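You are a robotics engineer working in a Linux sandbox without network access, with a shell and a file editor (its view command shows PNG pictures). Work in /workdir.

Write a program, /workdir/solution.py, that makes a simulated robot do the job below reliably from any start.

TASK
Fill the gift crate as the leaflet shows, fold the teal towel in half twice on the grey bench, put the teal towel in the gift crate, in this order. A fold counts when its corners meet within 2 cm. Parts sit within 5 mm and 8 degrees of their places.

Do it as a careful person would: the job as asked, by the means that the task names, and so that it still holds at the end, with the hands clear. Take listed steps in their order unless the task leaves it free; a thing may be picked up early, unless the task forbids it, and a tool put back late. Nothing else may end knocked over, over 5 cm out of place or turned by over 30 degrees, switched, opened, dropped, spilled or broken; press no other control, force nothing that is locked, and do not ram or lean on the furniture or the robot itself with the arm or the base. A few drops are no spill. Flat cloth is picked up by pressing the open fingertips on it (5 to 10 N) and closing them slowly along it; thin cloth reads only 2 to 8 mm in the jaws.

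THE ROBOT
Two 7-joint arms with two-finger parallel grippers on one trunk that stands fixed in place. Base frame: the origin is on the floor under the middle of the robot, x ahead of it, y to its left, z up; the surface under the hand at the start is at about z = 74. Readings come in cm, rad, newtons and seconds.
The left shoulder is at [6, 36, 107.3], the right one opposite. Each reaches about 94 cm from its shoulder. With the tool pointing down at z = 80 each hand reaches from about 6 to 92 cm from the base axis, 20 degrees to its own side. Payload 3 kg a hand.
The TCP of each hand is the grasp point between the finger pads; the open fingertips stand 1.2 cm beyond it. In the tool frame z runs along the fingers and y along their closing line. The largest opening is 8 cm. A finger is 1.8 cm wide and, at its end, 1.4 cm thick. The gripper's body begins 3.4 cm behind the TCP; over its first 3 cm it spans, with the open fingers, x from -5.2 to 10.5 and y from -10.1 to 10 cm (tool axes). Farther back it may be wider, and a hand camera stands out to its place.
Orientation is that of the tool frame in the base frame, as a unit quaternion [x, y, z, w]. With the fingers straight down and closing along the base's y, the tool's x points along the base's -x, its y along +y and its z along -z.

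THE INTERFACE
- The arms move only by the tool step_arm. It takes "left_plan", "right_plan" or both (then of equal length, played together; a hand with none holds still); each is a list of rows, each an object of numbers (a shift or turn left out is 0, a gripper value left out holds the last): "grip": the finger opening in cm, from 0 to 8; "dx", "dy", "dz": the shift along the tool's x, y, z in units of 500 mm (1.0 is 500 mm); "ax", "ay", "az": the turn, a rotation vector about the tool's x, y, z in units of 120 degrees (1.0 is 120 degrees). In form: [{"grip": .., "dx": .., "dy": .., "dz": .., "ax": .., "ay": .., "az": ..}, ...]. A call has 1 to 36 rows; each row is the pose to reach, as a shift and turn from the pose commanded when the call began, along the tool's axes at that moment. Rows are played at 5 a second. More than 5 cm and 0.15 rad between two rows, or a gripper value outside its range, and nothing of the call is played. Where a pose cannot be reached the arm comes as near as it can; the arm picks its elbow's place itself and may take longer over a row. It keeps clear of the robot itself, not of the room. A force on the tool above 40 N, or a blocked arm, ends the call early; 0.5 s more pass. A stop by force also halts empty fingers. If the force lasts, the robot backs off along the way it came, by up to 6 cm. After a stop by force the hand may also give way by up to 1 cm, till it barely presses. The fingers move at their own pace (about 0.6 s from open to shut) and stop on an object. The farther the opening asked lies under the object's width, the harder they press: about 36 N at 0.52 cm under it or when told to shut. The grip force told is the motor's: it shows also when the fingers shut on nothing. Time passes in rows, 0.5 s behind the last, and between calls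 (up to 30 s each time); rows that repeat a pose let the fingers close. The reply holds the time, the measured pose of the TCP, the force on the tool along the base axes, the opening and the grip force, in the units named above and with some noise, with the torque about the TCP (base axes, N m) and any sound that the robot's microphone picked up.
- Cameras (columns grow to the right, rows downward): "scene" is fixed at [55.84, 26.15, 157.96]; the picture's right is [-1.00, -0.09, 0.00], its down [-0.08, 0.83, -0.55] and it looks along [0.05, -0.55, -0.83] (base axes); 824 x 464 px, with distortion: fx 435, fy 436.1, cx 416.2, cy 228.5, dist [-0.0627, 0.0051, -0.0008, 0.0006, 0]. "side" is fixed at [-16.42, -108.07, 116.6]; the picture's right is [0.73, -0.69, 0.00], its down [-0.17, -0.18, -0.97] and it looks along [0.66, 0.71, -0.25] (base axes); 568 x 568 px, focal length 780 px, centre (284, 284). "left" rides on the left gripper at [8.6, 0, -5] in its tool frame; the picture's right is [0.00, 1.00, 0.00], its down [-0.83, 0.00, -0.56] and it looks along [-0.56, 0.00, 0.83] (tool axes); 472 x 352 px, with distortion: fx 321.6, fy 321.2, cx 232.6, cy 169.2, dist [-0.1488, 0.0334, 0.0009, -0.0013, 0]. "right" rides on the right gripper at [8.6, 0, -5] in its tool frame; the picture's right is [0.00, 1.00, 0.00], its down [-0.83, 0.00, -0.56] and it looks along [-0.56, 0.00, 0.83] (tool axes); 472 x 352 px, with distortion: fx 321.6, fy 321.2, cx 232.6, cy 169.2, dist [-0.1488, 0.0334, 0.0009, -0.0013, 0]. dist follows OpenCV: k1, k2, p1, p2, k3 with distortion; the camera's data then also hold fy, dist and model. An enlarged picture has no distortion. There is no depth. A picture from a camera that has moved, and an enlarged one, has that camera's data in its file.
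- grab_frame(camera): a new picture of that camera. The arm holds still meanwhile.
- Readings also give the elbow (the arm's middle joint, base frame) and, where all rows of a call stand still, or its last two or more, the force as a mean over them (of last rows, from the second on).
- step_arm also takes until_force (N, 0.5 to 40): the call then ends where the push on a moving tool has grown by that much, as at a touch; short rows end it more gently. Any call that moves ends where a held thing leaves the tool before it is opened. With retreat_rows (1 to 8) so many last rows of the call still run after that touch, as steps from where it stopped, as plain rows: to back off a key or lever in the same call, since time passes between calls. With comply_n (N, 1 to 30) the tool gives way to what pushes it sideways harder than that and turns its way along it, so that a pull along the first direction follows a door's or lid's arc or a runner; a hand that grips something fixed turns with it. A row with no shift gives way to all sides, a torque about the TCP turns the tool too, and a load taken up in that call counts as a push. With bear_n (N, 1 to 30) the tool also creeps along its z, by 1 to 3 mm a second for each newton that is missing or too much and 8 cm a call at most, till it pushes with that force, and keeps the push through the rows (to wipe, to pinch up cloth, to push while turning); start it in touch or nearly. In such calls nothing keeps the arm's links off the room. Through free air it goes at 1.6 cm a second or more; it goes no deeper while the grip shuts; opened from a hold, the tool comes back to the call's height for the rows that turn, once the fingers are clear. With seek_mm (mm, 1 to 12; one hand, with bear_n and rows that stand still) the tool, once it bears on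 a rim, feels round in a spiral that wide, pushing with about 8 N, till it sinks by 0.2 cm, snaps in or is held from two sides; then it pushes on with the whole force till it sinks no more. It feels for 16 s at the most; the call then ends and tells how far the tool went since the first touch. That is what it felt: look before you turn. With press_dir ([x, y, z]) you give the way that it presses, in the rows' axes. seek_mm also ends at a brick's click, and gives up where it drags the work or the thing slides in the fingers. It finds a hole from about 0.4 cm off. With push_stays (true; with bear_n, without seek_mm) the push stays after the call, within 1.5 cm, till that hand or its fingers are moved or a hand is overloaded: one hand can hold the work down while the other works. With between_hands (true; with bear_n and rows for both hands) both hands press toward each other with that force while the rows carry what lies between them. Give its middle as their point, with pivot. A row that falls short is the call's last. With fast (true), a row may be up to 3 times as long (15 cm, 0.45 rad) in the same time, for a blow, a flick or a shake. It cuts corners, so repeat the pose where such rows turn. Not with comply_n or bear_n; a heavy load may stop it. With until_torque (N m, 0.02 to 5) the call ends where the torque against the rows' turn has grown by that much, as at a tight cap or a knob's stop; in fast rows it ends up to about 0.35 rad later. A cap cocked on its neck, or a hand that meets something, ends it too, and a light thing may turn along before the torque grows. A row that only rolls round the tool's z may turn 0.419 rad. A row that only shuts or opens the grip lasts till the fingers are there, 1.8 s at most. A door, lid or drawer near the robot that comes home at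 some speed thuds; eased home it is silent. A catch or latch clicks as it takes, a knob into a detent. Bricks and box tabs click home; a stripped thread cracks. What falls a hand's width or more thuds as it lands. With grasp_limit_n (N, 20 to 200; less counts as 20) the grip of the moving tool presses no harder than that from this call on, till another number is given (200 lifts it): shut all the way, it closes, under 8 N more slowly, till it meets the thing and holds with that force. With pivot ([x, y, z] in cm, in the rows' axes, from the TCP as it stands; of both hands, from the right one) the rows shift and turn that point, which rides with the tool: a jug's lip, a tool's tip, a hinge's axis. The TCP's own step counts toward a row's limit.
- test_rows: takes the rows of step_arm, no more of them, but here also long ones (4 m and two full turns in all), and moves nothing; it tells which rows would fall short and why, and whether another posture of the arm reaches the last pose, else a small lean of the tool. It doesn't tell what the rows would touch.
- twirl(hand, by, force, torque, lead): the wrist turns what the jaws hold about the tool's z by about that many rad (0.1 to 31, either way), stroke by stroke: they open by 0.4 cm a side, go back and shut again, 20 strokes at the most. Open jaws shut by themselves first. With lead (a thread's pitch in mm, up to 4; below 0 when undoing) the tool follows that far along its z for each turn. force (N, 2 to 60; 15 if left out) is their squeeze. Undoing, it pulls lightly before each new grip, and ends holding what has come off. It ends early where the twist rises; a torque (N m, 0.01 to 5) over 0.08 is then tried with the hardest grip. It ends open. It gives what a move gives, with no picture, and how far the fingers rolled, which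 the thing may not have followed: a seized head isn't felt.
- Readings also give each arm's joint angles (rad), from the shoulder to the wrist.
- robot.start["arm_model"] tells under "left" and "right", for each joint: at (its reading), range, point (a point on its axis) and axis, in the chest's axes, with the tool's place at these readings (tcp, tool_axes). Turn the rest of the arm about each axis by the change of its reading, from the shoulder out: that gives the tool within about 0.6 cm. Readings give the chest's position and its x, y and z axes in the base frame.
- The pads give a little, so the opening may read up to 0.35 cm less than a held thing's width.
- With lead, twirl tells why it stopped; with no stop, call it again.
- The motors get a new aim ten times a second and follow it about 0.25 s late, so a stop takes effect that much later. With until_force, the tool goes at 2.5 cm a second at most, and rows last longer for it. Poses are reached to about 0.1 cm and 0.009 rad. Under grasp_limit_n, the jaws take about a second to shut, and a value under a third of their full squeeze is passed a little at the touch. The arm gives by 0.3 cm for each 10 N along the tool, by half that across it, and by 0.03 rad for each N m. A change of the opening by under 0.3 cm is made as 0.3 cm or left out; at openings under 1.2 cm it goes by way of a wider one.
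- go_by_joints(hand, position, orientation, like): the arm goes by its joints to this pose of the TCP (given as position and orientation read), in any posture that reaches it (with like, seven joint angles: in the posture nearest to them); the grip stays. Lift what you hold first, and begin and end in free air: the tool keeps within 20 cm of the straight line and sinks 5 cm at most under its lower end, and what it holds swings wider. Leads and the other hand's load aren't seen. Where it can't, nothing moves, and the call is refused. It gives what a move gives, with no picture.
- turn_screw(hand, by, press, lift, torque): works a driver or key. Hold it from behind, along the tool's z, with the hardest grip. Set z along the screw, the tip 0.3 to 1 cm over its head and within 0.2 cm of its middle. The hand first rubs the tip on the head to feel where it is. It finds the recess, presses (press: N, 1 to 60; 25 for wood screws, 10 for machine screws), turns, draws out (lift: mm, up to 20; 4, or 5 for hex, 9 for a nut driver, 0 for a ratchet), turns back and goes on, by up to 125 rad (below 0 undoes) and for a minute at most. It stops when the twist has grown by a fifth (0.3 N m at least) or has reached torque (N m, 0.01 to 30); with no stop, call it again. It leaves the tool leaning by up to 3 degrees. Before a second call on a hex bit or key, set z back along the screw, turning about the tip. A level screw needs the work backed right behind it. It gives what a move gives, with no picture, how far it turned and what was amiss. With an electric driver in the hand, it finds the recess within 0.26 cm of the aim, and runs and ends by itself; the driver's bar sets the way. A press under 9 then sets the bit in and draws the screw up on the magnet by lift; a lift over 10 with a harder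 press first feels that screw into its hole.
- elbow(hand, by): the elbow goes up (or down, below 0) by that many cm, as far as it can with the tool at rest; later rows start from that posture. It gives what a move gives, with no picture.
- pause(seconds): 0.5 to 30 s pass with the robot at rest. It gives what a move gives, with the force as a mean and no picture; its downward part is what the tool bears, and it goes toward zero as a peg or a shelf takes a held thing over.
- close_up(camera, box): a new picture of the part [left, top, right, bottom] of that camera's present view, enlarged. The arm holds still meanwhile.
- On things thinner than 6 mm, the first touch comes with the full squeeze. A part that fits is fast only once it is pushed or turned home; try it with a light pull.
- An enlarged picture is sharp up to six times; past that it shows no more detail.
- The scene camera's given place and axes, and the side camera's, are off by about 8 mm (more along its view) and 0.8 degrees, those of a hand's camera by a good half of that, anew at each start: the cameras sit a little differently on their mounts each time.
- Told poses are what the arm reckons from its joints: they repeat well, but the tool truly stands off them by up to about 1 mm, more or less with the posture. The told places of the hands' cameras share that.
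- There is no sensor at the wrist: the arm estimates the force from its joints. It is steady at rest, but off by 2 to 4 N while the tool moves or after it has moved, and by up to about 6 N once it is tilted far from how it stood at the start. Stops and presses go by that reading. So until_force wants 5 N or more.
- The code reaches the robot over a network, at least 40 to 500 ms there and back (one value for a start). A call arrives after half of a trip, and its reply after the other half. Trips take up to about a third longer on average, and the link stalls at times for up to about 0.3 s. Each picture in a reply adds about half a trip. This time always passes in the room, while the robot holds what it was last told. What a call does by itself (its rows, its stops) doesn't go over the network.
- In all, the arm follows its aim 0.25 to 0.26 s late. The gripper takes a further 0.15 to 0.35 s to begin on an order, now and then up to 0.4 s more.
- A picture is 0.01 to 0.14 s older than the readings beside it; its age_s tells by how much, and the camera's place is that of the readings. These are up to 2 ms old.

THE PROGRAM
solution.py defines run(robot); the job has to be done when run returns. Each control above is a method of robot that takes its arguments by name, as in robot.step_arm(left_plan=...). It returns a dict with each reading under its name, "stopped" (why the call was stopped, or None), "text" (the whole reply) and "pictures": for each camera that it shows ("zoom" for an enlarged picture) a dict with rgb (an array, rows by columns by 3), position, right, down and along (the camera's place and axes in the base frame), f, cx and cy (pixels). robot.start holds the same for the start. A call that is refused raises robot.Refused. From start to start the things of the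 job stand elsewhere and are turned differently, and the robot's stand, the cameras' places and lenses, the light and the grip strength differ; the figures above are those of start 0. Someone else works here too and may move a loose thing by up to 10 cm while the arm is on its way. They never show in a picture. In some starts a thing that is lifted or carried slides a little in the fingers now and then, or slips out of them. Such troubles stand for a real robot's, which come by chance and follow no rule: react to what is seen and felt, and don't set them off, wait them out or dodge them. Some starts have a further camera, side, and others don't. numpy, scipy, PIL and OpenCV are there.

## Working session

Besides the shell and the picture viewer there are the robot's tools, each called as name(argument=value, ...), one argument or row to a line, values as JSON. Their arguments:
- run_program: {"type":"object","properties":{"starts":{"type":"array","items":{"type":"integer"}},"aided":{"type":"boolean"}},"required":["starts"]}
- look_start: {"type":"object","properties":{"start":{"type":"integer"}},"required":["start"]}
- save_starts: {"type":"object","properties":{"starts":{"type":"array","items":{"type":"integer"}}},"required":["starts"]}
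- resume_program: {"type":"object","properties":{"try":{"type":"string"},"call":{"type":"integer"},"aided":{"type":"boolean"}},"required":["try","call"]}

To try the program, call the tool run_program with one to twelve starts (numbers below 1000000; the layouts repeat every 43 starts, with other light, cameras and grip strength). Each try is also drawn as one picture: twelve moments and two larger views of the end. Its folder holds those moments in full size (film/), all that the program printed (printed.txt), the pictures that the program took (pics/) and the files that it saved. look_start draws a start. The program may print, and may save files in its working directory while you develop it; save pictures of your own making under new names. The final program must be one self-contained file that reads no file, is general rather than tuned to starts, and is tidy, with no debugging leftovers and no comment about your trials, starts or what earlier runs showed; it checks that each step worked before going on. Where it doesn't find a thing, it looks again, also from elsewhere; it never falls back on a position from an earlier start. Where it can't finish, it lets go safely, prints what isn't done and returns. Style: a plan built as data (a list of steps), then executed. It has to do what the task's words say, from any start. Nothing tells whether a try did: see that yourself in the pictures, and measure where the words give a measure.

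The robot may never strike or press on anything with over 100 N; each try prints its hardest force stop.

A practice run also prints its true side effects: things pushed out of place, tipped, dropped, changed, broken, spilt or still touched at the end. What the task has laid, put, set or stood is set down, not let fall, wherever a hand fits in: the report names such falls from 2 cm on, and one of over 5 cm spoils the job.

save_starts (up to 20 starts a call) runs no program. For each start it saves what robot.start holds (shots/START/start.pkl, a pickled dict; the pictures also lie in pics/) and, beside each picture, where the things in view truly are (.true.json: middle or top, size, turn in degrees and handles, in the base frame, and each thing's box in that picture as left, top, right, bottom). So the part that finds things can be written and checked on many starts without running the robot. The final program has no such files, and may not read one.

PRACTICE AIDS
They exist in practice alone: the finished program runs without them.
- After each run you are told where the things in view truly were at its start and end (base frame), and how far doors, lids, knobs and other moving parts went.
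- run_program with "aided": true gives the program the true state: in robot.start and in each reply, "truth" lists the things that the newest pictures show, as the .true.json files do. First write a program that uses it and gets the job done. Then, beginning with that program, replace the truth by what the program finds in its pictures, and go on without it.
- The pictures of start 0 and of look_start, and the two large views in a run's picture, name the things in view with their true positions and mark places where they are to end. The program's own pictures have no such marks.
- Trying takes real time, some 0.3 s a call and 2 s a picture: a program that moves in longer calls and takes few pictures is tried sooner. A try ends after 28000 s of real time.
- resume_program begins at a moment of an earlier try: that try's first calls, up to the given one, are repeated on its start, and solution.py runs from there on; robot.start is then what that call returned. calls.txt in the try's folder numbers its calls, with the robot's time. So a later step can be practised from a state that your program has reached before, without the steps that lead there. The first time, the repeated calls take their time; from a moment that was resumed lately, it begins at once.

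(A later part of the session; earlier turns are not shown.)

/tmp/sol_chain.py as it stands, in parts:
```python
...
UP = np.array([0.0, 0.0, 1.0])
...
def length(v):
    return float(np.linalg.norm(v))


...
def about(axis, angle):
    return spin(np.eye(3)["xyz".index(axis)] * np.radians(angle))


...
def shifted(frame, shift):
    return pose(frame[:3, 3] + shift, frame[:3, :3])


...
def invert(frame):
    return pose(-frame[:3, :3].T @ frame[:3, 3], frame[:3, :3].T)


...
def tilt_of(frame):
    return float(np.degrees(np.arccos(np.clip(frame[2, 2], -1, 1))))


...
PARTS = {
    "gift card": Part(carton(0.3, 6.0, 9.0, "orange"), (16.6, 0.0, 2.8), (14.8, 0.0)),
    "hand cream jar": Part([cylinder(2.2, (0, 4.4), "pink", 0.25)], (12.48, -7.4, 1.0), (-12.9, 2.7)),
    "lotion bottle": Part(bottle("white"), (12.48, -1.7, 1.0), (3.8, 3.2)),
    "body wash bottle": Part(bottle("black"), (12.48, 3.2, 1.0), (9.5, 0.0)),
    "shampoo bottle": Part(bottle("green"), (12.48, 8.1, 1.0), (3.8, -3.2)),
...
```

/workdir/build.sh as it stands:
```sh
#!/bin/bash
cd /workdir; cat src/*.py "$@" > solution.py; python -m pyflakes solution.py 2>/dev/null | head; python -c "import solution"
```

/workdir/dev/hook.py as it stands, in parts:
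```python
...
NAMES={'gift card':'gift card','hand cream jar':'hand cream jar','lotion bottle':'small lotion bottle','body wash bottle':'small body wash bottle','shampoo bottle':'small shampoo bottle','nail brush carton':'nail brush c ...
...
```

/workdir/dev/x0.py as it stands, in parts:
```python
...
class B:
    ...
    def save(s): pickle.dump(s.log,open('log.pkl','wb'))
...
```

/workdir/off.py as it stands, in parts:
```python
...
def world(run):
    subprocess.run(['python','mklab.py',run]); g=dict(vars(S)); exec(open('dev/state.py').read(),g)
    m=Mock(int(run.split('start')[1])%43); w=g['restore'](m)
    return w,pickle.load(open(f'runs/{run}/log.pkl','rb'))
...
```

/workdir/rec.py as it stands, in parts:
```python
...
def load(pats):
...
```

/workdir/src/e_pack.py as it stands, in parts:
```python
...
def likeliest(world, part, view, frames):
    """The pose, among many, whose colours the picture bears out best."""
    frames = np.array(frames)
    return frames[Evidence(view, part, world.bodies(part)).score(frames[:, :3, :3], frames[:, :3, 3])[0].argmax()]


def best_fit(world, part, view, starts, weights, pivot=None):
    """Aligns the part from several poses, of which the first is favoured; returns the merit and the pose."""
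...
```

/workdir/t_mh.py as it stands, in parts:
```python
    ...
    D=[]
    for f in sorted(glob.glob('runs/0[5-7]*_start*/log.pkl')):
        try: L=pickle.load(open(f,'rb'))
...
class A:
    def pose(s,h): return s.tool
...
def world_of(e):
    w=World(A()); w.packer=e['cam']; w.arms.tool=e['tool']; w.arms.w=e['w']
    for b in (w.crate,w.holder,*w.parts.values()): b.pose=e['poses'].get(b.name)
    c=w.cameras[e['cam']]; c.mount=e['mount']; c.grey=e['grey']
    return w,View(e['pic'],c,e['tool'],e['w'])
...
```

```bash
cd /workdir && ./build.sh && for s in 170 171 172 175 180 183 195 197; do echo == $s; grep -E "DROP|LOST|LOCATED|REST|not picked|cannot|RELOC|unconf|STOP|SEEK" runs/078_start$s/trace.txt | cut -c1-175 | awk '{k=$2 $3 $4; if(k==p && ++n>1) next; if(k!=p) n=0; p=k; print}' | head -28; done
```

```text
== 170
78|183   DROP at 2 of 23
80|188   LOST shampoo b 0.0
88|203   LOCATED shampoo b crate xy [  3.75 -19.1    6.  ] axis [ 0. -0.  1.] err [0.01 0.07 0.  ] tilt 0/0  LOG 25
120|289   DROP at 14 of 19
122|295   LOST lip balm 0.0
130|310   LOCATED lip balm crate xy [ 1.34 -0.46  4.3 ] axis [ 0. -0.  1.] err [ 0.09 -0.11  0.4 ] tilt 0/0  LOG 35
132|315   unconfirmed ['pick_up'] lip balm err [ 0.09 -0.11  0.4 ] tilt 0/0 LOG 36
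141|335   STOP ['bring'] stopped in row 3 (right hand): it sank and bears again, or is held from two sides; the commanded pose is now t
141|335   SEEK stopped in row 3 (right hand): it sank and bears again, or is held from two side
163|390   DROP at 1 of 27
165|393   LOST soap cart 0.0
175|410   LOCATED soap cart crate xy [ -1.23 -18.81   4.15] axis [ 0.02 -0.22  0.98] err [-0.04  0.05  0.05] tilt 13/13  LOG 45
== 171
38|72   DROP at 6 of 14
40|76   LOST hand crea 0.0
49|89   LOCATED hand crea crate xy [ -1.42 -13.75   3.47] axis [-0.02  0.24  0.97] err [0.   0.07 0.07] tilt 14/16  LOG 16
99|204   DROP at 14 of 24
101|210   LOST shampoo b 0.0
109|223   LOCATED shampoo b crate xy [ 9.14 -0.61  5.84] axis [0.82 0.33 0.47] err [-0.04  0.07  0.04] tilt 62/62  LOG 29
123|259   STOP ['bring'] stopped in row 3 (right hand): it sank and bears again, or is held from two sides; the commanded pose is now t
123|259   SEEK stopped in row 3 (right hand): it sank and bears again, or is held from two side
126|263   unconfirmed [] shampoo b err [ 0.84 -0.48  0.  ] tilt 0/0 LOG 33
135|276   LOCATED shampoo b crate xy [12.48  8.1   5.4 ] axis [-0.  0.  1.] err [-0.01  0.    0.  ] tilt 0/0 packed LOG 36
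141|296   DROP at 14 of 26
143|301   LOST nail brus 0.0
151|314   LOCATED nail brus crate xy [ 12.7  -19.46   4.2 ] axis [0. 0. 1.] err [-0.08  0.11  0.  ] tilt 0/0  LOG 40
== 172
91|180   DROP at 12 of 19
93|185   LOST nail brus 0.0
101|199   LOCATED nail brus crate xy [ 10.48 -16.52   4.2 ] axis [ 0. -0.  1.] err [-0.05  0.13  0.  ] tilt 0/0  LOG 28
122|242   DROP at 5 of 13
124|245   LOST lip balm 0.0
132|258   LOCATED lip balm crate xy [ -0.26 -12.9    3.3 ] axis [0. 0. 1.] err [-0.06  0.1  -0.  ] tilt 0/0  LOG 35
151|294   DROP at 1 of 15
153|296   LOST scent rol 0.0
164|313   LOCATED scent rol crate xy [ -9.4  -13.7    0.92] axis [-1.   -0.07  0.  ] err [-0.    0.11 -0.08] tilt 90/90  LOG 42
171|330   LOCATED scent rol crate xy [ -9.32 -13.69   0.88] axis [-1.   -0.05  0.  ] err [ 0.04  0.06 -0.12] tilt 90/90  LOG 45
== 175
65|140   DROP at 11 of 17
67|146   LOST body wash 0.0
75|158   LOCATED body wash crate xy [9.77 0.96 4.53] axis [0.74 0.67 0.  ] err [-0.01  0.01 -0.07] tilt 90/90  LOG 22
75|158 body wash c14.7 w3.2 [-0.7  0.  -7.5] tw35 l9 tw41 l8 REST dz0.6
100|224   STOP ['bring'] stopped in row 3 (right hand): it sank and bears again, or is held from two sides; the commanded pose is now t
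100|224   SEEK stopped in row 3 (right hand): it sank and bears again, or is held from two side
151|337   DROP at 6 of 16
153|342   LOST scent rol 0.0
161|356   LOCATED scent rol crate xy [-2.38 -4.81  4.6 ] axis [-0.  0.  1.] err [ 0.03 -0.03 -0.  ] tilt 0/0  LOG 41
180|401   DROP at 13 of 27
182|407   LOST soap cart 0.0
190|421   LOCATED soap cart crate xy [-3.63 -3.73  3.7 ] axis [-0.  0.  1.] err [ 0.03 -0.04 -0.  ] tilt 0/0  LOG 48
217|478   LOCATED scent rol crate xy [8.03 0.79 3.96] axis [0.46 0.89 0.  ] err [-0.09 -0.02  0.06] tilt 90/90  LOG 57
223|494   LOCATED scent rol crate xy [8.06 0.81 3.94] axis [0.47 0.88 0.  ] err [-0.05  0.01  0.04] tilt 90/90  LOG 60
== 180
90|190   DROP at 1 of 11
92|193   LOST nail brus 0.0
102|212   LOCATED nail brus crate xy [ -4.68 -21.67   4.2 ] axis [0. 0. 1.] err [-0.07  0.15 -0.  ] tilt 0/0  LOG 28
121|256   DROP at 8 of 23
123|261   LOST lip balm 0.0
131|274   LOCATED lip balm crate xy [-11.1  -17.39   2.15] axis [-0.06 -0.96 -0.26] err [-0.07  0.17 -0.05] tilt 105/106  LOG 35
131|274 lip balm c19.6 w1.9 [ 0.7  0.  -6.9] tw80 l21 tw116 l36 REST dz-0.1
144|304 lip balm c7.2 w1.9 [-0.7  0.  -1.2] tw-58 l45 tw-68 l45 REST dz-1.0
183|382   DROP at 1 of 15
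185|385   LOST scent rol 0.0
193|398   LOCATED scent rol crate xy [ -3.96 -12.38   0.94] axis [ 1.   -0.07 -0.  ] err [-0.05  0.12 -0.06] tilt 90/90  LOG 48
199|415   LOCATED scent rol crate xy [ -4.   -12.36   0.93] axis [ 1.   -0.07 -0.  ] err [-0.07  0.12 -0.07] tilt 90/90  LOG 51
== 183
65|131   DROP at 11 of 17
67|136   LOST body wash 0.0
75|147   LOCATED body wash crate xy [ 8.1  -1.78  6.7 ] axis [0.73 0.   0.68] err [0.01 0.02 0.11] tilt 47/48  LOG 22
97|192   DROP at 3 of 24
99|196   LOST shampoo b 0.0
107|209   LOCATED shampoo b crate xy [  6.6  -12.64   2.33] axis [ 1.  0. -0.] err [0.03 0.02 0.03] tilt 90/90  LOG 29
113|228   LOCATED shampoo b crate xy [  6.59 -12.64   2.34] axis [ 1.  0. -0.] err [ 0.01 -0.    0.04] tilt 90/90  LOG 32
== 195
38|77   DROP at 10 of 17
40|82   LOST hand crea 0.0
49|97   LOCATED hand crea crate xy [10.42 -0.47  5.2 ] axis [-0.  0.  1.] err [ 0.09 -0.03 -0.  ] tilt 0/0  LOG 16
107|231   DROP at 4 of 28
109|235   LOST nail brus 0.0
121|251   unconfirmed ['locate'] scent rol err [ 1.48 -2.1   0.6 ] tilt 0/49 LOG 32
121|251   LOCATED nail brus crate xy [15.27 19.91  2.52] axis [ 0.97 -0.24  0.  ] err [ 0.09 -0.11 -0.08] tilt 90/90  LOG 32
121|251 nail brus c12.2 w5.2 [-1.05 -0.1  -2.6 ] tw85 l0 tw-49 l0 REST dz0.0
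134|283 nail brus c7.9 w5.6 [-1.35  0.   -1.8 ] tw39 l54 tw90 l36 REST dz-1.0
181|377 scent rol c4.8 w1.9 [ 0.7  0.  -4.2] tw-58 l4 tw1 l54 REST dz-1.0
187|390   DROP at 6 of 17
189|394   LOST scent rol 0.0
207|423   LOCATED scent rol crate xy [11.79 15.88  2.47] axis [ 0.78 -0.63  0.  ] err [ 0.07 -0.06 -0.13] tilt 90/90  LOG 51
207|423 scent rol c13.0 w1.9 [ 0.7  0.  -3.9] tw-35 l8 tw140 l8 REST dz-0.0
220|449 scent rol c11.9 w1.9 [-0.7  0.  -3.9] tw-40 l8 tw39 l8 REST dz-0.0
234|477 scent rol c6.7 w1.9 [-0.7  0.  -2.7] tw39 l44 tw89 l45 REST dz-1.0
== 197
65|119   DROP at 13 of 18
67|125   LOST body wash 0.0
77|139   LOCATED body wash crate xy [8.17 0.79 7.4 ] axis [ 0. -0.  1.] err [ 0.01 -0.16 -0.  ] tilt 0/0  LOG 22
109|208   DROP at 1 of 11
111|210   LOST nail brus 0.0
119|225   LOCATED nail brus crate xy [ -4.82 -21.15   4.2 ] axis [ 0. -0.  1.] err [ 0.   -0.09 -0.  ] tilt 0/0  LOG 32
130|256   STOP ['bring'] stopped in row 3 (right hand): it sank and bears again, or is held from two sides; the commanded pose is now t
130|256   SEEK stopped in row 3 (right hand): it sank and bears again, or is held from two side
165|321   DROP at 6 of 17
167|325   LOST soap cart 0.0
175|339   LOCATED soap cart crate xy [-3.16 -5.84  3.42] axis [ 0.05  1.   -0.  ] err [ 0.04 -0.14 -0.08] tilt 90/90  LOG 45
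175|339 soap cart c12.8 w2.2 [-0.   -0.35 -3.  ] tw70 l9 tw-39 l8 REST dz1.9
188|369 soap cart c7.0 w2.2 [-0.   -1.05 -2.7 ] tw-39 l54 tw71 l36 REST dz-1.0
```

```bash
cd /workdir && sed -n '/DROP at 6 of 16/,$p' runs/078_start175/trace.txt | cut -c1-170 | head -30; sed -n 1,241p src/a_core.py; cat src/c_arms.py
```

```text
151|337   DROP at 6 of 16
153|342   LOST scent rol 0.0
161|356   LOCATED scent rol crate xy [-2.38 -4.81  4.6 ] axis [-0.  0.  1.] err [ 0.03 -0.03 -0.  ] tilt 0/0  LOG 41
161|356 scent rol c0.6 w1.9 [ 0.   0.  -1.5] tw-2 l9 tw53 l8 direct dz0.0
169|373   hold changed [0.12 0.13 0.73] 5 deg err [ 0.15  0.19 -0.75] tilt 5/0
174|381 soap cart c2.5 w2.2 [ 0.   0.  -0.3] tw-79 l0 tw75 l0 direct dz0.0
180|401   DROP at 13 of 27
182|407   LOST soap cart 0.0
190|421   LOCATED soap cart crate xy [-3.63 -3.73  3.7 ] axis [-0.  0.  1.] err [ 0.03 -0.04 -0.  ] tilt 0/0  LOG 48
190|421 soap cart c2.2 w2.2 [ 0.   0.  -0.3] tw-1 l0 tw75 l0 direct dz0.0
217|478   LOCATED scent rol crate xy [8.03 0.79 3.96] axis [0.46 0.89 0.  ] err [-0.09 -0.02  0.06] tilt 90/90  LOG 57
223|494   LOCATED scent rol crate xy [8.06 0.81 3.94] axis [0.47 0.88 0.  ] err [-0.05  0.01  0.04] tilt 90/90  LOG 60
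230|512   LOCATED scent rol crate xy [8.07 0.81 3.96] axis [0.48 0.88 0.  ] err [-0.05  0.02  0.06] tilt 90/90  LOG 63
236|528   LOCATED scent rol crate xy [8.06 0.8  3.92] axis [0.47 0.88 0.  ] err [-0.05  0.01  0.02] tilt 90/90  LOG 66
242|544   LOCATED scent rol crate xy [8.05 0.78 3.95] axis [0.46 0.89 0.  ] err [-0.07 -0.02  0.05] tilt 90/90  LOG 69
248|560   LOCATED scent rol crate xy [8.07 0.8  3.95] axis [0.48 0.88 0.  ] err [-0.05  0.    0.05] tilt 90/90  LOG 72
255|578   LOCATED scent rol crate xy [8.   0.73 3.97] axis [0.45 0.89 0.  ] err [-0.12 -0.07  0.07] tilt 90/90  LOG 75
261|593   LOCATED scent rol crate xy [8.06 0.8  3.96] axis [0.47 0.88 0.  ] err [-0.06  0.    0.06] tilt 90/90  LOG 78
267|610   LOCATED scent rol crate xy [8.07 0.81 3.95] axis [0.47 0.88 0.  ] err [-0.05  0.02  0.05] tilt 90/90  LOG 81
273|627   LOCATED scent rol crate xy [8.04 0.79 3.92] axis [0.46 0.89 0.  ] err [-0.07 -0.01  0.02] tilt 90/90  LOG 84
280|643   LOCATED scent rol crate xy [8.04 0.8  3.97] axis [0.46 0.89 0.  ] err [-0.09  0.    0.06] tilt 90/90  LOG 87
286|659   LOCATED scent rol crate xy [8.05 0.8  3.93] axis [0.46 0.89 0.  ] err [-0.06 -0.    0.03] tilt 90/90  LOG 90
292|676   LOCATED scent rol crate xy [8.07 0.8  3.93] axis [0.46 0.89 0.  ] err [-0.05  0.01  0.03] tilt 90/90  LOG 93
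294|684 end
"""Fills the gift crate, folds the teal towel twice and lays it in the crate.

Lengths are in cm, angles in degrees, and poses are 4 x 4 matrices in the base frame.
"""
from collections import namedtuple
from contextlib import suppress
from functools import lru_cache
from itertools import combinations, permutations, product

import cv2
import numpy as np
from scipy.ndimage import minimum_filter
from scipy.spatial.transform import Rotation

BENCH_Z = 74.0
HANDS = ("left", "right")
SIGN = {"left": 1, "right": -1}
SHOULDER = {"left": np.array([6.0, 36.0, 107.3]), "right": np.array([6.0, -36.0, 107.3])}
UP = np.array([0.0, 0.0, 1.0])
FINGERS_DOWN = np.diag([-1.0, 1.0, -1.0])
TIP = 1.2                                   # fingertips beyond the TCP
LENS = np.array([8.6, 0.0, -5.0])           # hand camera, tool frame
SIGHT = np.array([-0.48, 0.0, 0.877])       # where it sees best


class Failed(Exception):
    """A step cannot be finished."""


# ---------------------------------------------------------------- geometry

def unit(v):
    v = np.asarray(v, float)
    return v / np.maximum(np.linalg.norm(v, axis=-1, keepdims=True), 1e-9)


def length(v):
    return float(np.linalg.norm(v))


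def wrap(angle, period=360.0):
    return (angle + period / 2) % period - period / 2


def bearing(v):
    return float(np.degrees(np.arctan2(v[1], v[0])))


def heading(angle):
    return np.array([np.cos(np.radians(angle)), np.sin(np.radians(angle))])


def spin(vector):
    """Rotation matrix of a rotation vector in rad."""
    return cv2.Rodrigues(np.asarray(vector, float))[0]


def spin_vector(matrix):
    return Rotation.from_matrix(matrix).as_rotvec()


def about(axis, angle):
    return spin(np.eye(3)["xyz".index(axis)] * np.radians(angle))


def pose(position=(0, 0, 0), axes=np.eye(3)):
    out = np.eye(4)
    out[:3, :3], out[:3, 3] = axes, position
    return out


def standing(xy, z, yaw):
    return pose([xy[0], xy[1], z], about("z", yaw))


def tool_axes(yaw, pitch=0.0, roll=0.0):
    """Fingers down with the camera looking toward yaw; pitch leans the fingers that way."""
    return about("z", yaw) @ about("x", roll) @ about("y", -pitch) @ FINGERS_DOWN


def shifted(frame, shift):
    return pose(frame[:3, 3] + shift, frame[:3, :3])


def at_height(frame, z):
    return shifted(frame, UP * (z - frame[2, 3]))


def apply(frame, points):
    return np.asarray(points, float) @ frame[:3, :3].T + frame[:3, 3]


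def apply_each(frames, points):
    return points @ frames[:, :3, :3].transpose(0, 2, 1) + frames[:, None, :3, 3]


def invert(frame):
    return pose(-frame[:3, :3].T @ frame[:3, 3], frame[:3, :3].T)


def yaw_of(frame):
    return bearing(frame[:3, 0])


def tilt_of(frame):
    return float(np.degrees(np.arccos(np.clip(frame[2, 2], -1, 1))))


# ---------------------------------------------------------------- shapes of the things

Solid = namedtuple("Solid", "round centre half colour bevel")


def box(x, y, z, colour):
    span = np.sort(np.array([x, y, z], float), axis=1)
    return Solid(False, span.mean(1), (span[:, 1] - span[:, 0]) / 2, colour, 0.0)


def cylinder(radius, z, colour, bevel=0.0, at=(0.0, 0.0)):
    return Solid(True, np.array([*at, (z[0] + z[1]) / 2]),
                 np.array([radius, radius, (z[1] - z[0]) / 2]), colour, bevel)


def carton(thick, wide, tall, colour):
    return [box((-thick / 2, thick / 2), (-wide / 2, wide / 2), (0, tall), colour)]


def bottle(colour):
    return [cylinder(1.6, (0, 5.5), colour, 0.25), cylinder(1.6, (5.5, 7.15), colour, 0.9),
            cylinder(1.1, (7.15, 8.8), "cap", 0.15)]


class Body:
    """A rigid thing made of boxes and cylinders; its origin is the middle of its underside."""

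    def __init__(self, name, solids, frame=None, rims=()):
        self.name, self.solids, self.pose, self.rims = name, solids, frame, list(rims)
        self.round = solids[0].round
        self.half = solids[0].half
        self.height = max(s.centre[2] + s.half[2] for s in solids)

    def at(self, frame):
        return Body(self.name, self.solids, frame, self.rims)

    @property
    def middle(self):
        return apply(self.pose, UP * self.height / 2)

    def turned(self, axes):
        """The pose after a turn about the middle, given in the body's own axes."""
        return self.pose @ pose(UP * self.height / 2, axes) @ pose(-UP * self.height / 2)

    def distance(self, points):
        """Signed distance of the points from the surface."""
        local = apply(invert(self.pose), points)
        nearest = np.inf
        for solid in self.solids:
            p = np.abs(local - solid.centre)
            if solid.round:
                q = np.stack([np.hypot(p[..., 0], p[..., 1]), p[..., 2]], -1) - solid.half[1:]
            else:
                q = p - solid.half
            outside = np.linalg.norm(np.maximum(q, 0), axis=-1)
            nearest = np.minimum(nearest, outside + np.minimum(q.max(-1), 0))
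        return nearest


# name: solids, place in the crate (x toward the card slot, y to the left), place in the holder
Part = namedtuple("Part", "solids seat stock")
PARTS = {
    "gift card": Part(carton(0.3, 6.0, 9.0, "orange"), (16.6, 0.0, 2.8), (14.8, 0.0)),
    "hand cream jar": Part([cylinder(2.2, (0, 4.4), "pink", 0.25)], (12.48, -7.4, 1.0), (-12.9, 2.7)),
    "lotion bottle": Part(bottle("white"), (12.48, -1.7, 1.0), (3.8, 3.2)),
    "body wash bottle": Part(bottle("black"), (12.48, 3.2, 1.0), (9.5, 0.0)),
    "shampoo bottle": Part(bottle("green"), (12.48, 8.1, 1.0), (3.8, -3.2)),
    "nail brush carton": Part(carton(2.0, 5.6, 5.2, "blue"), (6.47, -7.1, 1.0), (-7.1, -2.5)),
    "lip balm": Part([cylinder(0.95, (0, 6.6), "red", 0.15)], (6.47, 1.7, 1.0), (-12.9, -4.0)),
    "scent roller": Part([cylinder(0.95, (0, 8.0), "purple", 0.15)], (6.47, -1.9, 1.0), (-7.1, 4.2)),
    "soap carton": Part(carton(2.2, 5.8, 6.2, "yellow"), (6.47, 7.0, 1.0), (-1.9, 0.0)),
}
CARD = "gift card"
SEAM = {"hand cream jar": 1.1, "lip balm": 2.05, "scent roller": 2.0}       # below the top
CRATE_FLOOR, INSERT_TOP, CRATE_TOP = 0.6, 3.0, 5.0
BAY = np.array([[-16.7, -10.5], [3.7, 10.5]])       # the towel's compartment
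HOLDER_FLOOR, HOLDER_TOP = 0.4, 1.6


def pocket(part, xy, z, play, colour):
    """The rim of the pocket that takes the part."""
    foot = part.solids[0]
    return Solid(foot.round, np.array([*xy, z]), (foot.half + play) * (1, 1, 0), colour, 0.0)


def make_crate():
    walls = (0, CRATE_TOP)
    solids = [box((-17.3, 15.9), (-11.1, 11.1), (0, CRATE_FLOOR), "wood"),
              box((-17.3, 15.9), (-11.1, -10.5), walls, "wood"),
              box((-17.3, 15.9), (10.5, 11.1), walls, "wood"),
              box((-17.3, -16.7), (-11.1, 11.1), walls, "wood"),
              box((15.3, 15.9), (-11.1, 11.1), walls, "wood"),
              box((15.9, 17.3), (-4.0, 4.0), walls, "wood"),
              box((3.7, 4.27), (-10.5, 10.5), (0, 3.6), "wood"),
              box((4.27, 15.3), (-10.5, 10.5), (0, INSERT_TOP), "insert")]
    rims = [pocket(part, part.seat[:2], 2.76, 0.08, "insert") for name, part in PARTS.items() if name != CARD]
    return Body("gift crate", solids, rims=rims)


def make_holder():
    solids = [box((-15.85, 15.85), (-5.8, 5.8), (0, HOLDER_TOP), "holder"),
              box((13.85, 15.85), (-5.8, 5.8), (0, 3.4), "holder")]
    rims = [pocket(part, part.stock, HOLDER_TOP, 0.2, "holder") for name, part in PARTS.items() if name != CARD]
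    return Body("holder", solids, rims=rims)


def make_hand(opening, frame=np.eye(4), slack=0.0):
    solids = [box((-2.2, 2.2), (-10.1, 10.1), (-5.0, -3.4), "hand"),
              box((-3.2, 3.2), (-10.1, 10.1), (-11.0, -5.0), "hand"),
              box((-5.7, -3.2), (-2.0, 2.0), (-9.2, -4.6), "hand"),
              box((7.2, 11.8), (-1.8, 1.8), (-10.0, -5.2), "hand"),
              box((-4.5, 4.5), (-4.5, 4.5), (-20.0, -11.0), "hand")]
    for side, (z, thick) in product((-1, 1), (((-0.2, TIP), 1.45), ((-1.5, -0.2), 2.0), ((-3.4, -1.5), 2.8))):
        solids.append(box((-0.9, 0.9), (side * opening / 2, side * (opening / 2 + thick)), z, "hand"))
    if slack:
        solids = [s._replace(half=s.half + slack) for s in solids[5:]]
    return Body("hand", solids, frame)


@lru_cache(None)
def hand_skin(opening):
    """Points on the faces of the hand that can lead a move, in the tool frame."""
    points = []
    for solid in make_hand(opening).solids:
        step = 0.45 if solid.half[0] < 1 else 1.0 if solid.centre[2] > -11 else 1.8
        axes = [np.linspace(-h, h, int(np.ceil(2 * h / step)) + 1) for h in solid.half]
        grid = np.stack(np.meshgrid(*axes), -1).reshape(-1, 3)
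        leading = np.isclose(np.abs(grid[:, 0]), solid.half[0]) | np.isclose(grid[:, 2], solid.half[2])
        points.append(grid[leading] + solid.centre)
    return np.vstack(points)


@lru_cache(None)
# ---------------------------------------------------------------- the arms

ROW_SHIFT, ROW_TURN, MOST_ROWS = 4.0, 0.13, 36
WRIST_MIDDLE, WRIST_RANGE = {"left": -45.0, "right": 45.0}, 160.0
UPPER_ARM, FOREARM, TRUNK = 32.66, 39.28, 14.5
HAND_POINTS = np.array([(0, 0, -24), (0, 0, -19), (0, 0, -13), (0, -6, -7), (0, 6, -7), (6.5, 0, -7.5)])
SAFE_Z = BENCH_Z + 17.0                     # an empty hand clears everything from here up


def azimuth(hand, position):
    return bearing(np.asarray(position)[:2] - SHOULDER[hand][:2])


def twist(hand, tools):
    """The yaw of the tool poses, counted from the direction in which the arm reaches."""
    way, axes = tools[..., :2, 3] - SHOULDER[hand][:2], tools[..., :3, :3] @ FINGERS_DOWN
    yaw = np.arctan2(axes[..., 1, 0] - axes[..., 0, 1], axes[..., 0, 0] + axes[..., 1, 1])
    return wrap(np.degrees(yaw - np.arctan2(way[..., 1], way[..., 0])) - WRIST_MIDDLE[hand]) + WRIST_MIDDLE[hand]


def wrist(hand, tools):
    """Where the wrist is for the tool poses: it stands off the tool's axis toward the shoulder."""
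    fingers = tools[..., :3, 2]
    flange = tools[..., :3, 3] - 20.7 * fingers
    way = flange - SHOULDER[hand]
    return flange - 8.8 * unit(way - (way * fingers).sum(-1, keepdims=True) * fingers)


def spare_reach(hand, tools):
    """How much farther the arm could stretch or bend at the tool poses; below 0 it cannot get there.

    A wrist that is nearly straight cannot lean the hand sideways without rolling over.
    """
    way, fingers = wrist(hand, tools) - SHOULDER[hand], tools[..., :3, 2]
    span, level = np.linalg.norm(way, axis=-1), way[..., :2]
    forearm = np.arctan2(-way[..., 2], np.linalg.norm(level, axis=-1)) + np.arccos(
        np.minimum((span ** 2 + FOREARM ** 2 - UPPER_ARM ** 2) / (2 * span * FOREARM), 1))
    bend = np.degrees(np.arctan2(-fingers[..., 2], (fingers[..., :2] * unit(level)).sum(-1)) - forearm)
    sideways = np.degrees(np.abs((fingers[..., 1::-1] * (1, -1) * unit(level)).sum(-1)))
    past = np.clip(-unit(level) @ SHOULDER[hand][:2], 0, np.linalg.norm(level, axis=-1))[..., None] * unit(level)
    spare = np.min([UPPER_ARM + FOREARM - span, span - 19.0, (bend - 0.6 * sideways + 6) / 3,
                    np.linalg.norm(SHOULDER[hand][:2] + past, axis=-1) - TRUNK], axis=0)
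    return np.where(np.abs(twist(hand, tools) - WRIST_MIDDLE[hand]) < WRIST_RANGE, spare, -10.0)


def skeleton(hand, tools):
    """Points along the forearm, the wrist and the hand at the tool poses, with the elbow at its highest."""
    joint = wrist(hand, tools)
    span = np.linalg.norm(joint - SHOULDER[hand], axis=-1, keepdims=True)
    way = (joint - SHOULDER[hand]) / span
    along = np.minimum((span ** 2 + UPPER_ARM ** 2 - FOREARM ** 2) / (2 * span), UPPER_ARM)
    elbow = SHOULDER[hand] + along * way + np.sqrt(UPPER_ARM ** 2 - along ** 2) * unit(UP - way[:, 2:] * way)
    forearm = np.linspace(elbow, joint, 7, axis=1)
    return np.concatenate([forearm, apply_each(tools, HAND_POINTS)], axis=1)


def arm_gaps(tools):
    """How far the arms keep apart, for each pair of the left and the right hand's tool poses."""
    a, b = (skeleton(hand, tools[hand]) for hand in HANDS)
    squares = (a ** 2).sum(-1)[:, :, None, None] + (b ** 2).sum(-1) - 2 * np.tensordot(a, b, (2, 2))
    return np.sqrt(np.maximum(squares.min((1, 3)), 0)) - 10.0


def coordinates(hand, tool):
    """Position, lean as a rotation vector, and yaw on the side that the wrist can turn to."""
    axis = np.cross(-UP, tool[:3, 2])
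    lean = unit(axis) * np.arctan2(length(axis), -tool[2, 2])
    return np.r_[tool[:3, 3], lean, azimuth(hand, tool[:3, 3]) + twist(hand, tool)]


def between(hand, start, goal, count):
    """So many poses on the way to the goal, which is the last."""
    steps = np.linspace(coordinates(hand, start), coordinates(hand, goal), count + 1)[1:]
    return [pose(x[:3], spin(x[3:6]) @ tool_axes(x[6])) for x in steps]


def row_count(hand, start, goal, shift, turn):
    step = coordinates(hand, goal) - coordinates(hand, start)
    swing = np.hypot(length(step[3:6]), np.radians(step[6]))
    return max(1, int(np.ceil(max(length(step[:3]) / shift, swing / turn))))


def viewpoint(hand, target, distance, turn=0.0, steepest=-20):
    """A tool pose from which the hand's camera sees the target, as steeply as the reach allows."""
    frames = []
    for pitch in (*range(steepest, 31, 10), *range(steepest - 10, -41, -10)):
        axes = tool_axes(azimuth(hand, target) + turn, pitch)
        frame = pose(target - axes @ (SIGHT * distance + LENS), axes)
        frames.append(at_height(frame, max(frame[2, 3], SAFE_Z + 3)))
    return max(frames, key=lambda frame: min(spare_reach(hand, frame), 2.5))


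class Arms:
    """Moves the hands along lists of (pose, opening) and keeps the newest readings."""

    def __init__(self, robot):
        self.robot, self.readings, self.knocks = robot, dict(robot.start), 0

    def call(self, control, **arguments):
        reply = getattr(self.robot, control)(**arguments)
        self.readings.update(reply)
        self.knocks += any(words in (reply.get("stopped") or "") for words in ("passed its limit", "something outside"))
        return reply

    def pose(self, hand):
        axes = Rotation.from_quat(self.readings[hand + "_orientation"]).as_matrix()
        return pose(self.readings[hand + "_position"], axes)

    def width(self, hand):
        return self.readings[hand + "_width"]

    def force(self, hand):
        return np.array(self.readings[hand + "_wrist_force"])

    @staticmethod
    def rows(start, path):
        rows, turn = [], np.zeros(3)
        for frame, opening in path:
            step = invert(start) @ frame
            short = spin_vector(step[:3, :3])
            turn = min(short, short - 2 * np.pi * unit(short), key=lambda vector: length(vector - turn))
            numbers = np.r_[step[:3, 3] / 50, turn / np.radians(120)]
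            row = dict(zip(("dx", "dy", "dz", "ax", "ay", "az"), numbers.tolist()))
            if opening is not None:
                row["grip"] = float(np.clip(opening, 0, 8))
            rows.append(row)
        return rows

    def paths(self, goals, opening=None, shift=ROW_SHIFT, turn=ROW_TURN):
        """Cuts the hands' equally long lists of goals into short rows that run in step."""
        paths = {hand: [] for hand in goals}
        for leg in range(len(next(iter(goals.values())))):
            ends = {hand: (frames[leg - 1] if leg else self.pose(hand), frames[leg]) for hand, frames in goals.items()}
            count = max(row_count(hand, *pair, shift, turn) for hand, pair in ends.items())
            for hand, pair in ends.items():
                paths[hand] += [(frame, opening) for frame in between(hand, *pair, count)]
        return paths

    def play(self, paths, starts=None, **options):
        """Returns None if all rows were played, else why not."""
        starts = starts or {hand: self.pose(hand) for hand in paths}
        for first in range(0, len(next(iter(paths.values()))), MOST_ROWS):
            part = {hand: path[first:first + MOST_ROWS] for hand, path in paths.items()}
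            plans = {hand + "_plan": self.rows(starts[hand], path) for hand, path in part.items()}
            reply = self.call("step_arm", **plans, **options)
            if reply["stopped"] or "out of reach" in reply["text"]:
                return reply["stopped"] or "out of reach"
            starts = {hand: path[-1][0] for hand, path in part.items()}
        return None

    def move(self, hand, *frames, opening=None, shift=ROW_SHIFT, **options):
        return self.play(self.paths({hand: frames}, opening, shift), **options)

    def can_reach(self, goals):
        paths = self.paths(goals, shift=40.0, turn=1.2)
        reply = self.robot.test_rows(**{hand + "_plan": self.rows(self.pose(hand), path)
                                        for hand, path in paths.items()})
        return not any("fall short" in key for key in reply)

    def route(self, hand, goal, z=SAFE_Z, start=None):
        """Up, across and down."""
        start = self.pose(hand) if start is None else start
        rise = [at_height(start, z)] if start[2, 3] < z - 0.5 else []
        over = [at_height(goal, z)] if goal[2, 3] < z - 0.5 else []
        return rise + over + [goal]

    def travel(self, hand, goal, opening=None, z=SAFE_Z):
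        """Takes the empty hand to a pose in free air; returns whether it got there."""
        for stuck in (False, True):
            if self.pose(hand)[2, 3] < z - 3:
                self.move(hand, at_height(self.pose(hand), z))
            if stuck or self.is_wound(hand):
                self.unwind(hand)
            if self.move(hand, *self.route(hand, goal, z), opening=opening) != "out of reach":
                break
        return length(self.pose(hand)[:3, 3] - goal[:3, 3]) < 1.0

    def is_wound(self, hand):
        joints = self.readings[hand + "_joint angles"]
        return abs(joints[2]) > 0.35 or abs(joints[4]) > 1.3

    def unwind(self, hand):
        """Brings an elbow that has swung aside, or a wrist that has rolled over, back to the usual posture."""
        self.raise_elbow(hand)
        tool = self.pose(hand)
        way, turn = azimuth(hand, tool[:3, 3]), np.clip(twist(hand, tool) - WRIST_MIDDLE[hand], -130, 130)
        place = SHOULDER[hand][:2] + np.clip(length((tool[:3, 3] - SHOULDER[hand])[:2]), 40, 70) * heading(way)
        easy = pose((*place, max(tool[2, 3], SAFE_Z + 9)), tool_axes(way + WRIST_MIDDLE[hand] + turn))
        if tool[2, 3] < SAFE_Z + 8:
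            self.move(hand, easy)
        with suppress(self.robot.Refused):
            self.call("go_by_joints", hand=hand, position=easy[:3, 3].tolist(),
                      orientation=Rotation.from_matrix(easy[:3, :3]).as_quat().tolist(),
                      like=[-SIGN[hand] * np.radians(way), 0.0, 0.0, 2.0, 0.0, 1.0,
                            SIGN[hand] * np.radians(WRIST_MIDDLE[hand] + turn)])

    def raise_elbow(self, hand):
        """Lifts an elbow that has swung aside while the hand stays where it is."""
        for _ in range(2):
            aside = heading(azimuth(hand, wrist(hand, self.pose(hand))) + 90)
            if abs((self.readings[hand + "_elbow"] - SHOULDER[hand])[:2] @ aside) > 8:
                with suppress(self.robot.Refused):
                    self.call("elbow", hand=hand, by=10)

    def grip(self, hand, opening):
        self.play({hand: [(self.pose(hand), opening)]})


def other(hand):
    return HANDS[1 - HANDS.index(hand)]
```

```bash
cd /workdir && python - <<'EOF'
import pickle,cv2,numpy as np
L=pickle.load(open('runs/078_start175/log.pkl','rb'))
for i in range(41,50):
    t=L[i]['T'].get('scent roller'); print(i,L[i]['tag'],L[i]['n'],t and (t['centre'],t['tilt']),np.round(L[i]['tool'][:3,3],2))
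im=[L[i]['pic']['rgb'] for i in (42,43,46,56)]
cv2.imwrite('v/a.png',cv2.resize(np.vstack([np.hstack(im[:2]),np.hstack(im[2:])]),None,fx=1.4,fy=1.4)[...,::-1])
EOF
sed -n '169,174p' runs/078_start175/calls.txt | cut -c1-250
```

```text
41 pick_up 163 ([57.6, -29.5, 78.6], 0) [ 57.63 -29.47  89.15]
42 bring 169 ([66.4, -26.2, 84.3], 0) [ 66.36 -26.12  86.79]
43  174 ([67.8, -23.4, 77.9], 90) [ 66.25 -26.12  92.45]
44 pick_up 176 ([67.8, -23.4, 77.9], 90) [ 57.31 -44.5   88.23]
45 locate 186 ([67.8, -23.4, 77.9], 90) [ 52.81 -21.36 100.08]
46 locate 188 ([67.8, -23.4, 77.9], 90) [ 54.97 -33.04 100.02]
47 locate 190 ([67.8, -23.4, 77.9], 90) [ 58.72 -26.27 100.99]
48 pick_up 192 ([67.8, -23.4, 77.9], 90) [ 56.25 -28.51  88.5 ]
49 bring 198 ([67.8, -23.4, 77.9], 90) [ 65.87 -17.29  86.56]
169 334.5 s step_arm
170 335.9 s step_arm
171 337.3 s step_arm
172 340.4 s step_arm
173 342.0 s step_arm
174 343.4 s step_arm
```

View /workdir/v/a.png

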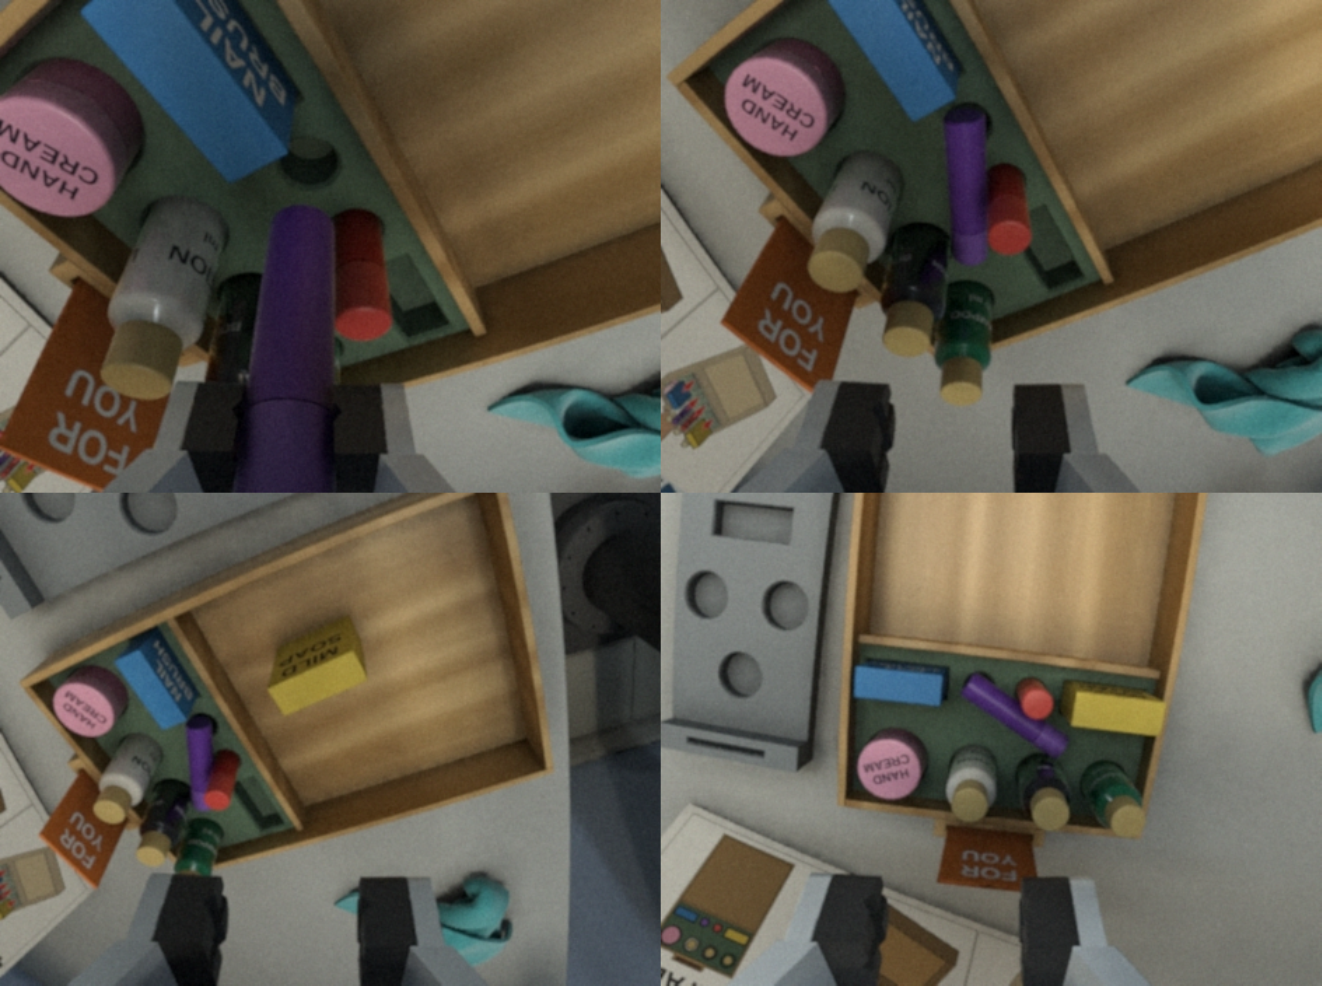

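```bash
cd /workdir && rm held.pkl && sed -i "s#runs/0\[5-7\]\*_start#runs/0[5-7]*_start#" t_mh.py && cat > t_mh6.py <<'EOF'
from t_mh import *
def mh(world, part, hold, view):
    tool = world.arms.pose(world.packer)
    expected, axes = tool @ invert(hold), np.kron(np.eye(2), tool[:3, :3])
    def tipped(pitch, roll, slide):
        return tool @ pose(axes=about("y", pitch) @ about("x", roll)) @ invert(tool) @ shifted(expected, -UP * slide)
    def weights(*spread):
        return np.linalg.inv(axes @ np.diag(np.square(spread)) @ axes.T + np.diag([0, 0, 1.5**2, 0, 0, 0]))
    slid = [tipped(0, 0, slide) for slide in (0, 0.8, 1.6, 2.4, 3.2)]
    a = best_fit(world, part, view, slid, weights(.12, 0.05, .2, 0.01, 0.02, 0.005), tool[:3, 3])
    guess = likeliest(world, part, view, [tipped(*change) for change in product(
        range(-24, 25, 6), range(-15, 16, 5), np.arange(0, 3.3, 0.4))])
    starts = [guess] + [tipped(pitch, roll, 0.6) for pitch, roll in ((0, 0), (-12, 0), (12, 0), (0, -9), (0, 9))]
    return a,best_fit(world, part, view, starts, weights(.2, 0.15, .3, 0.08, 0.08, 0.01), tool[:3, 3])
R=[]; k0=int(sys.argv[1])
for k,e in list(enumerate(D))[k0::2]:
    if e['w']<1: continue
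    w,v=world_of(e); p=w.parts[e['name']]; t=e['T'][NAMES[p.name]]
    row=[k,list(PARTS).index(p.name),t['tilt'],tilt_of(p.pose),length(p.middle-t['centre'])]
    for m,f in mh(w,p,invert(p.pose)@e['tool'],v):
        d=f[:3,3]-(t['centre']-UP*p.height/2); row+=[m,length(d[:2]),d[2],tilt_of(f)]
    R.append(row)
np.save('/tmp/mh6_%d.npy'%k0,np.array(R))
EOF
export OMP_NUM_THREADS=1; python -c "import t_mh; print(len(t_mh.D))"; time (python t_mh6.py 0 & python t_mh6.py 1; wait); python - <<'EOF'
import numpy as np
np.set_printoptions(suppress=True,precision=2,linewidth=170)
R=np.vstack([np.load('/tmp/mh6_%d.npy'%k) for k in (0,1)])
print('k part truetilt priortilt priorerr | merit lat dz tilt | loose')
print(R[(R[:,9]>R[:,5]+.06)|(abs(R[:,2]-R[:,3])>3)|(abs(R[:,7])>.4)&(R[:,2]<3)])
EOF
```

```text
282
k part truetilt priortilt priorerr | merit lat dz tilt | loose
[[ 24.     1.     1.     0.22   0.17   1.09   0.11   0.06   0.32   1.22   0.1   -0.11   9.45]
 [ 26.     1.     4.     0.15   0.17   1.02   0.13   0.1    0.72   1.06   0.18  -0.16   4.69]
 [ 28.     3.     0.     0.37   0.09   0.59   0.11  -0.44   0.22   0.65   0.94  -0.38  11.65]
 [ 56.     3.    17.     0.24   0.8    0.78   0.71   0.39   0.25   0.78   1.29   0.74   6.1 ]
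 [ 74.     3.     0.     0.42   0.12   0.39   0.03   0.21   0.51   0.45   0.05   0.25   0.81]
 [100.     2.     0.     0.22   0.15   0.98   0.08   0.05   0.24   1.04   0.03   0.1    1.02]
 [110.     2.     6.     0.08   0.2    0.99   0.24   0.03   0.43   0.98   0.35   0.11   2.04]
 [120.     3.     0.     0.28   0.06   0.41   0.08  -0.49   0.17   0.45   0.98  -0.57  11.55]
 [136.     1.     1.     0.31   0.14   1.12   0.1    0.11   0.25   1.22   0.28  -0.04   9.98]
 [148.     3.     0.     0.23   0.13   0.17   0.03  -0.66   0.38   0.27   1.99  -0.58  19.23]
 [166.     3.     0.     0.41   0.15   0.45   0.12  -0.01   0.23   0.59   0.28  -0.26   3.  ]
 [184.     3.     1.     0.43   0.04   0.14   0.02  -0.69   0.29   0.26   1.27  -0.96  13.41]
 [202.     3.     0.     0.16   0.06   0.3    0.08  -0.67   0.1    0.39   1.01   0.2    9.34]
 [222.     4.    11.     0.11   0.22   0.78   0.27  -0.01   0.01   0.75   0.29  -0.02   0.34]
 [228.     1.     0.     0.41   0.07   1.1    0.21   0.12   1.53   1.21   0.22   0.13   0.78]
 [242.     7.     0.     0.13   0.14   1.08   0.02  -0.08   0.58   1.17   0.62  -0.74   5.5 ]
 [250.     6.    91.    90.18   0.16   1.14   3.45   3.26  90.25   1.23   3.45   3.31  91.2 ]
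 [260.     3.     0.     0.08   0.06   0.5    0.09   0.06   0.03   0.57   0.18   0.09   0.7 ]
 [ 25.     1.    11.     0.19   0.29   0.96   0.55  -0.26   0.14   1.11   0.31   0.18   6.92]
 [ 37.     3.     0.     0.04   0.13   0.4    0.08   0.03   0.34   0.51   0.4   -0.02   4.03]
 [ 45.     2.     1.     0.49   0.07   0.89   0.12   0.08   0.83   0.97   0.15   0.11   1.03]
 [ 55.     3.     1.     0.34   0.12   0.36   0.18  -0.04   0.46   0.68   1.4    0.44  12.13]
 [ 75.     4.     0.     0.16   0.11   0.36   0.1    0.15   0.78   0.86   0.16   0.03   1.  ]
 [ 87.     7.     0.     0.19   0.15   0.99   0.13  -0.14   0.28   1.06   0.34  -0.41   1.77]
 [ 91.     2.     0.     0.13   0.19   0.91   0.09   0.05   0.46   0.99   0.03   0.1    3.43]
 [111.     3.     0.     0.2    0.08   0.43   0.06  -0.51   0.34   0.34   2.03   0.02  20.95]
 [137.     1.    11.     0.38   0.27   1.15   0.44  -0.24   0.22   1.12   0.6   -0.29   1.44]
 [143.     7.     0.     0.26   0.13   1.13   0.13  -0.18   0.2    1.23   0.51  -0.66   3.82]
 [185.     4.     0.     0.16   0.07   0.54   0.13   0.1    0.77   0.65   0.2    0.07   1.11]
 [193.     3.     0.     0.5    0.2    0.21   0.19  -0.55   0.45   0.36   2.13   0.41  23.42]
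 [211.     3.     1.     0.08   0.43   0.62   0.36   0.06   0.75   0.75   0.37   0.08   0.17]
 [213.     5.     1.     0.22   0.19   1.12   0.48  -0.18   0.78   1.29   0.35  -0.09   2.8 ]
 [221.     4.     1.     0.11   0.04   0.58   0.07   0.04   0.24   0.74   0.99   0.13  10.41]
 [231.     4.     1.     0.47   0.08   0.6    0.11   0.15   0.25   0.71   0.23  -0.08   2.04]]
real	1m52.906s
user	3m34.191s
sys	0m1.177s
```

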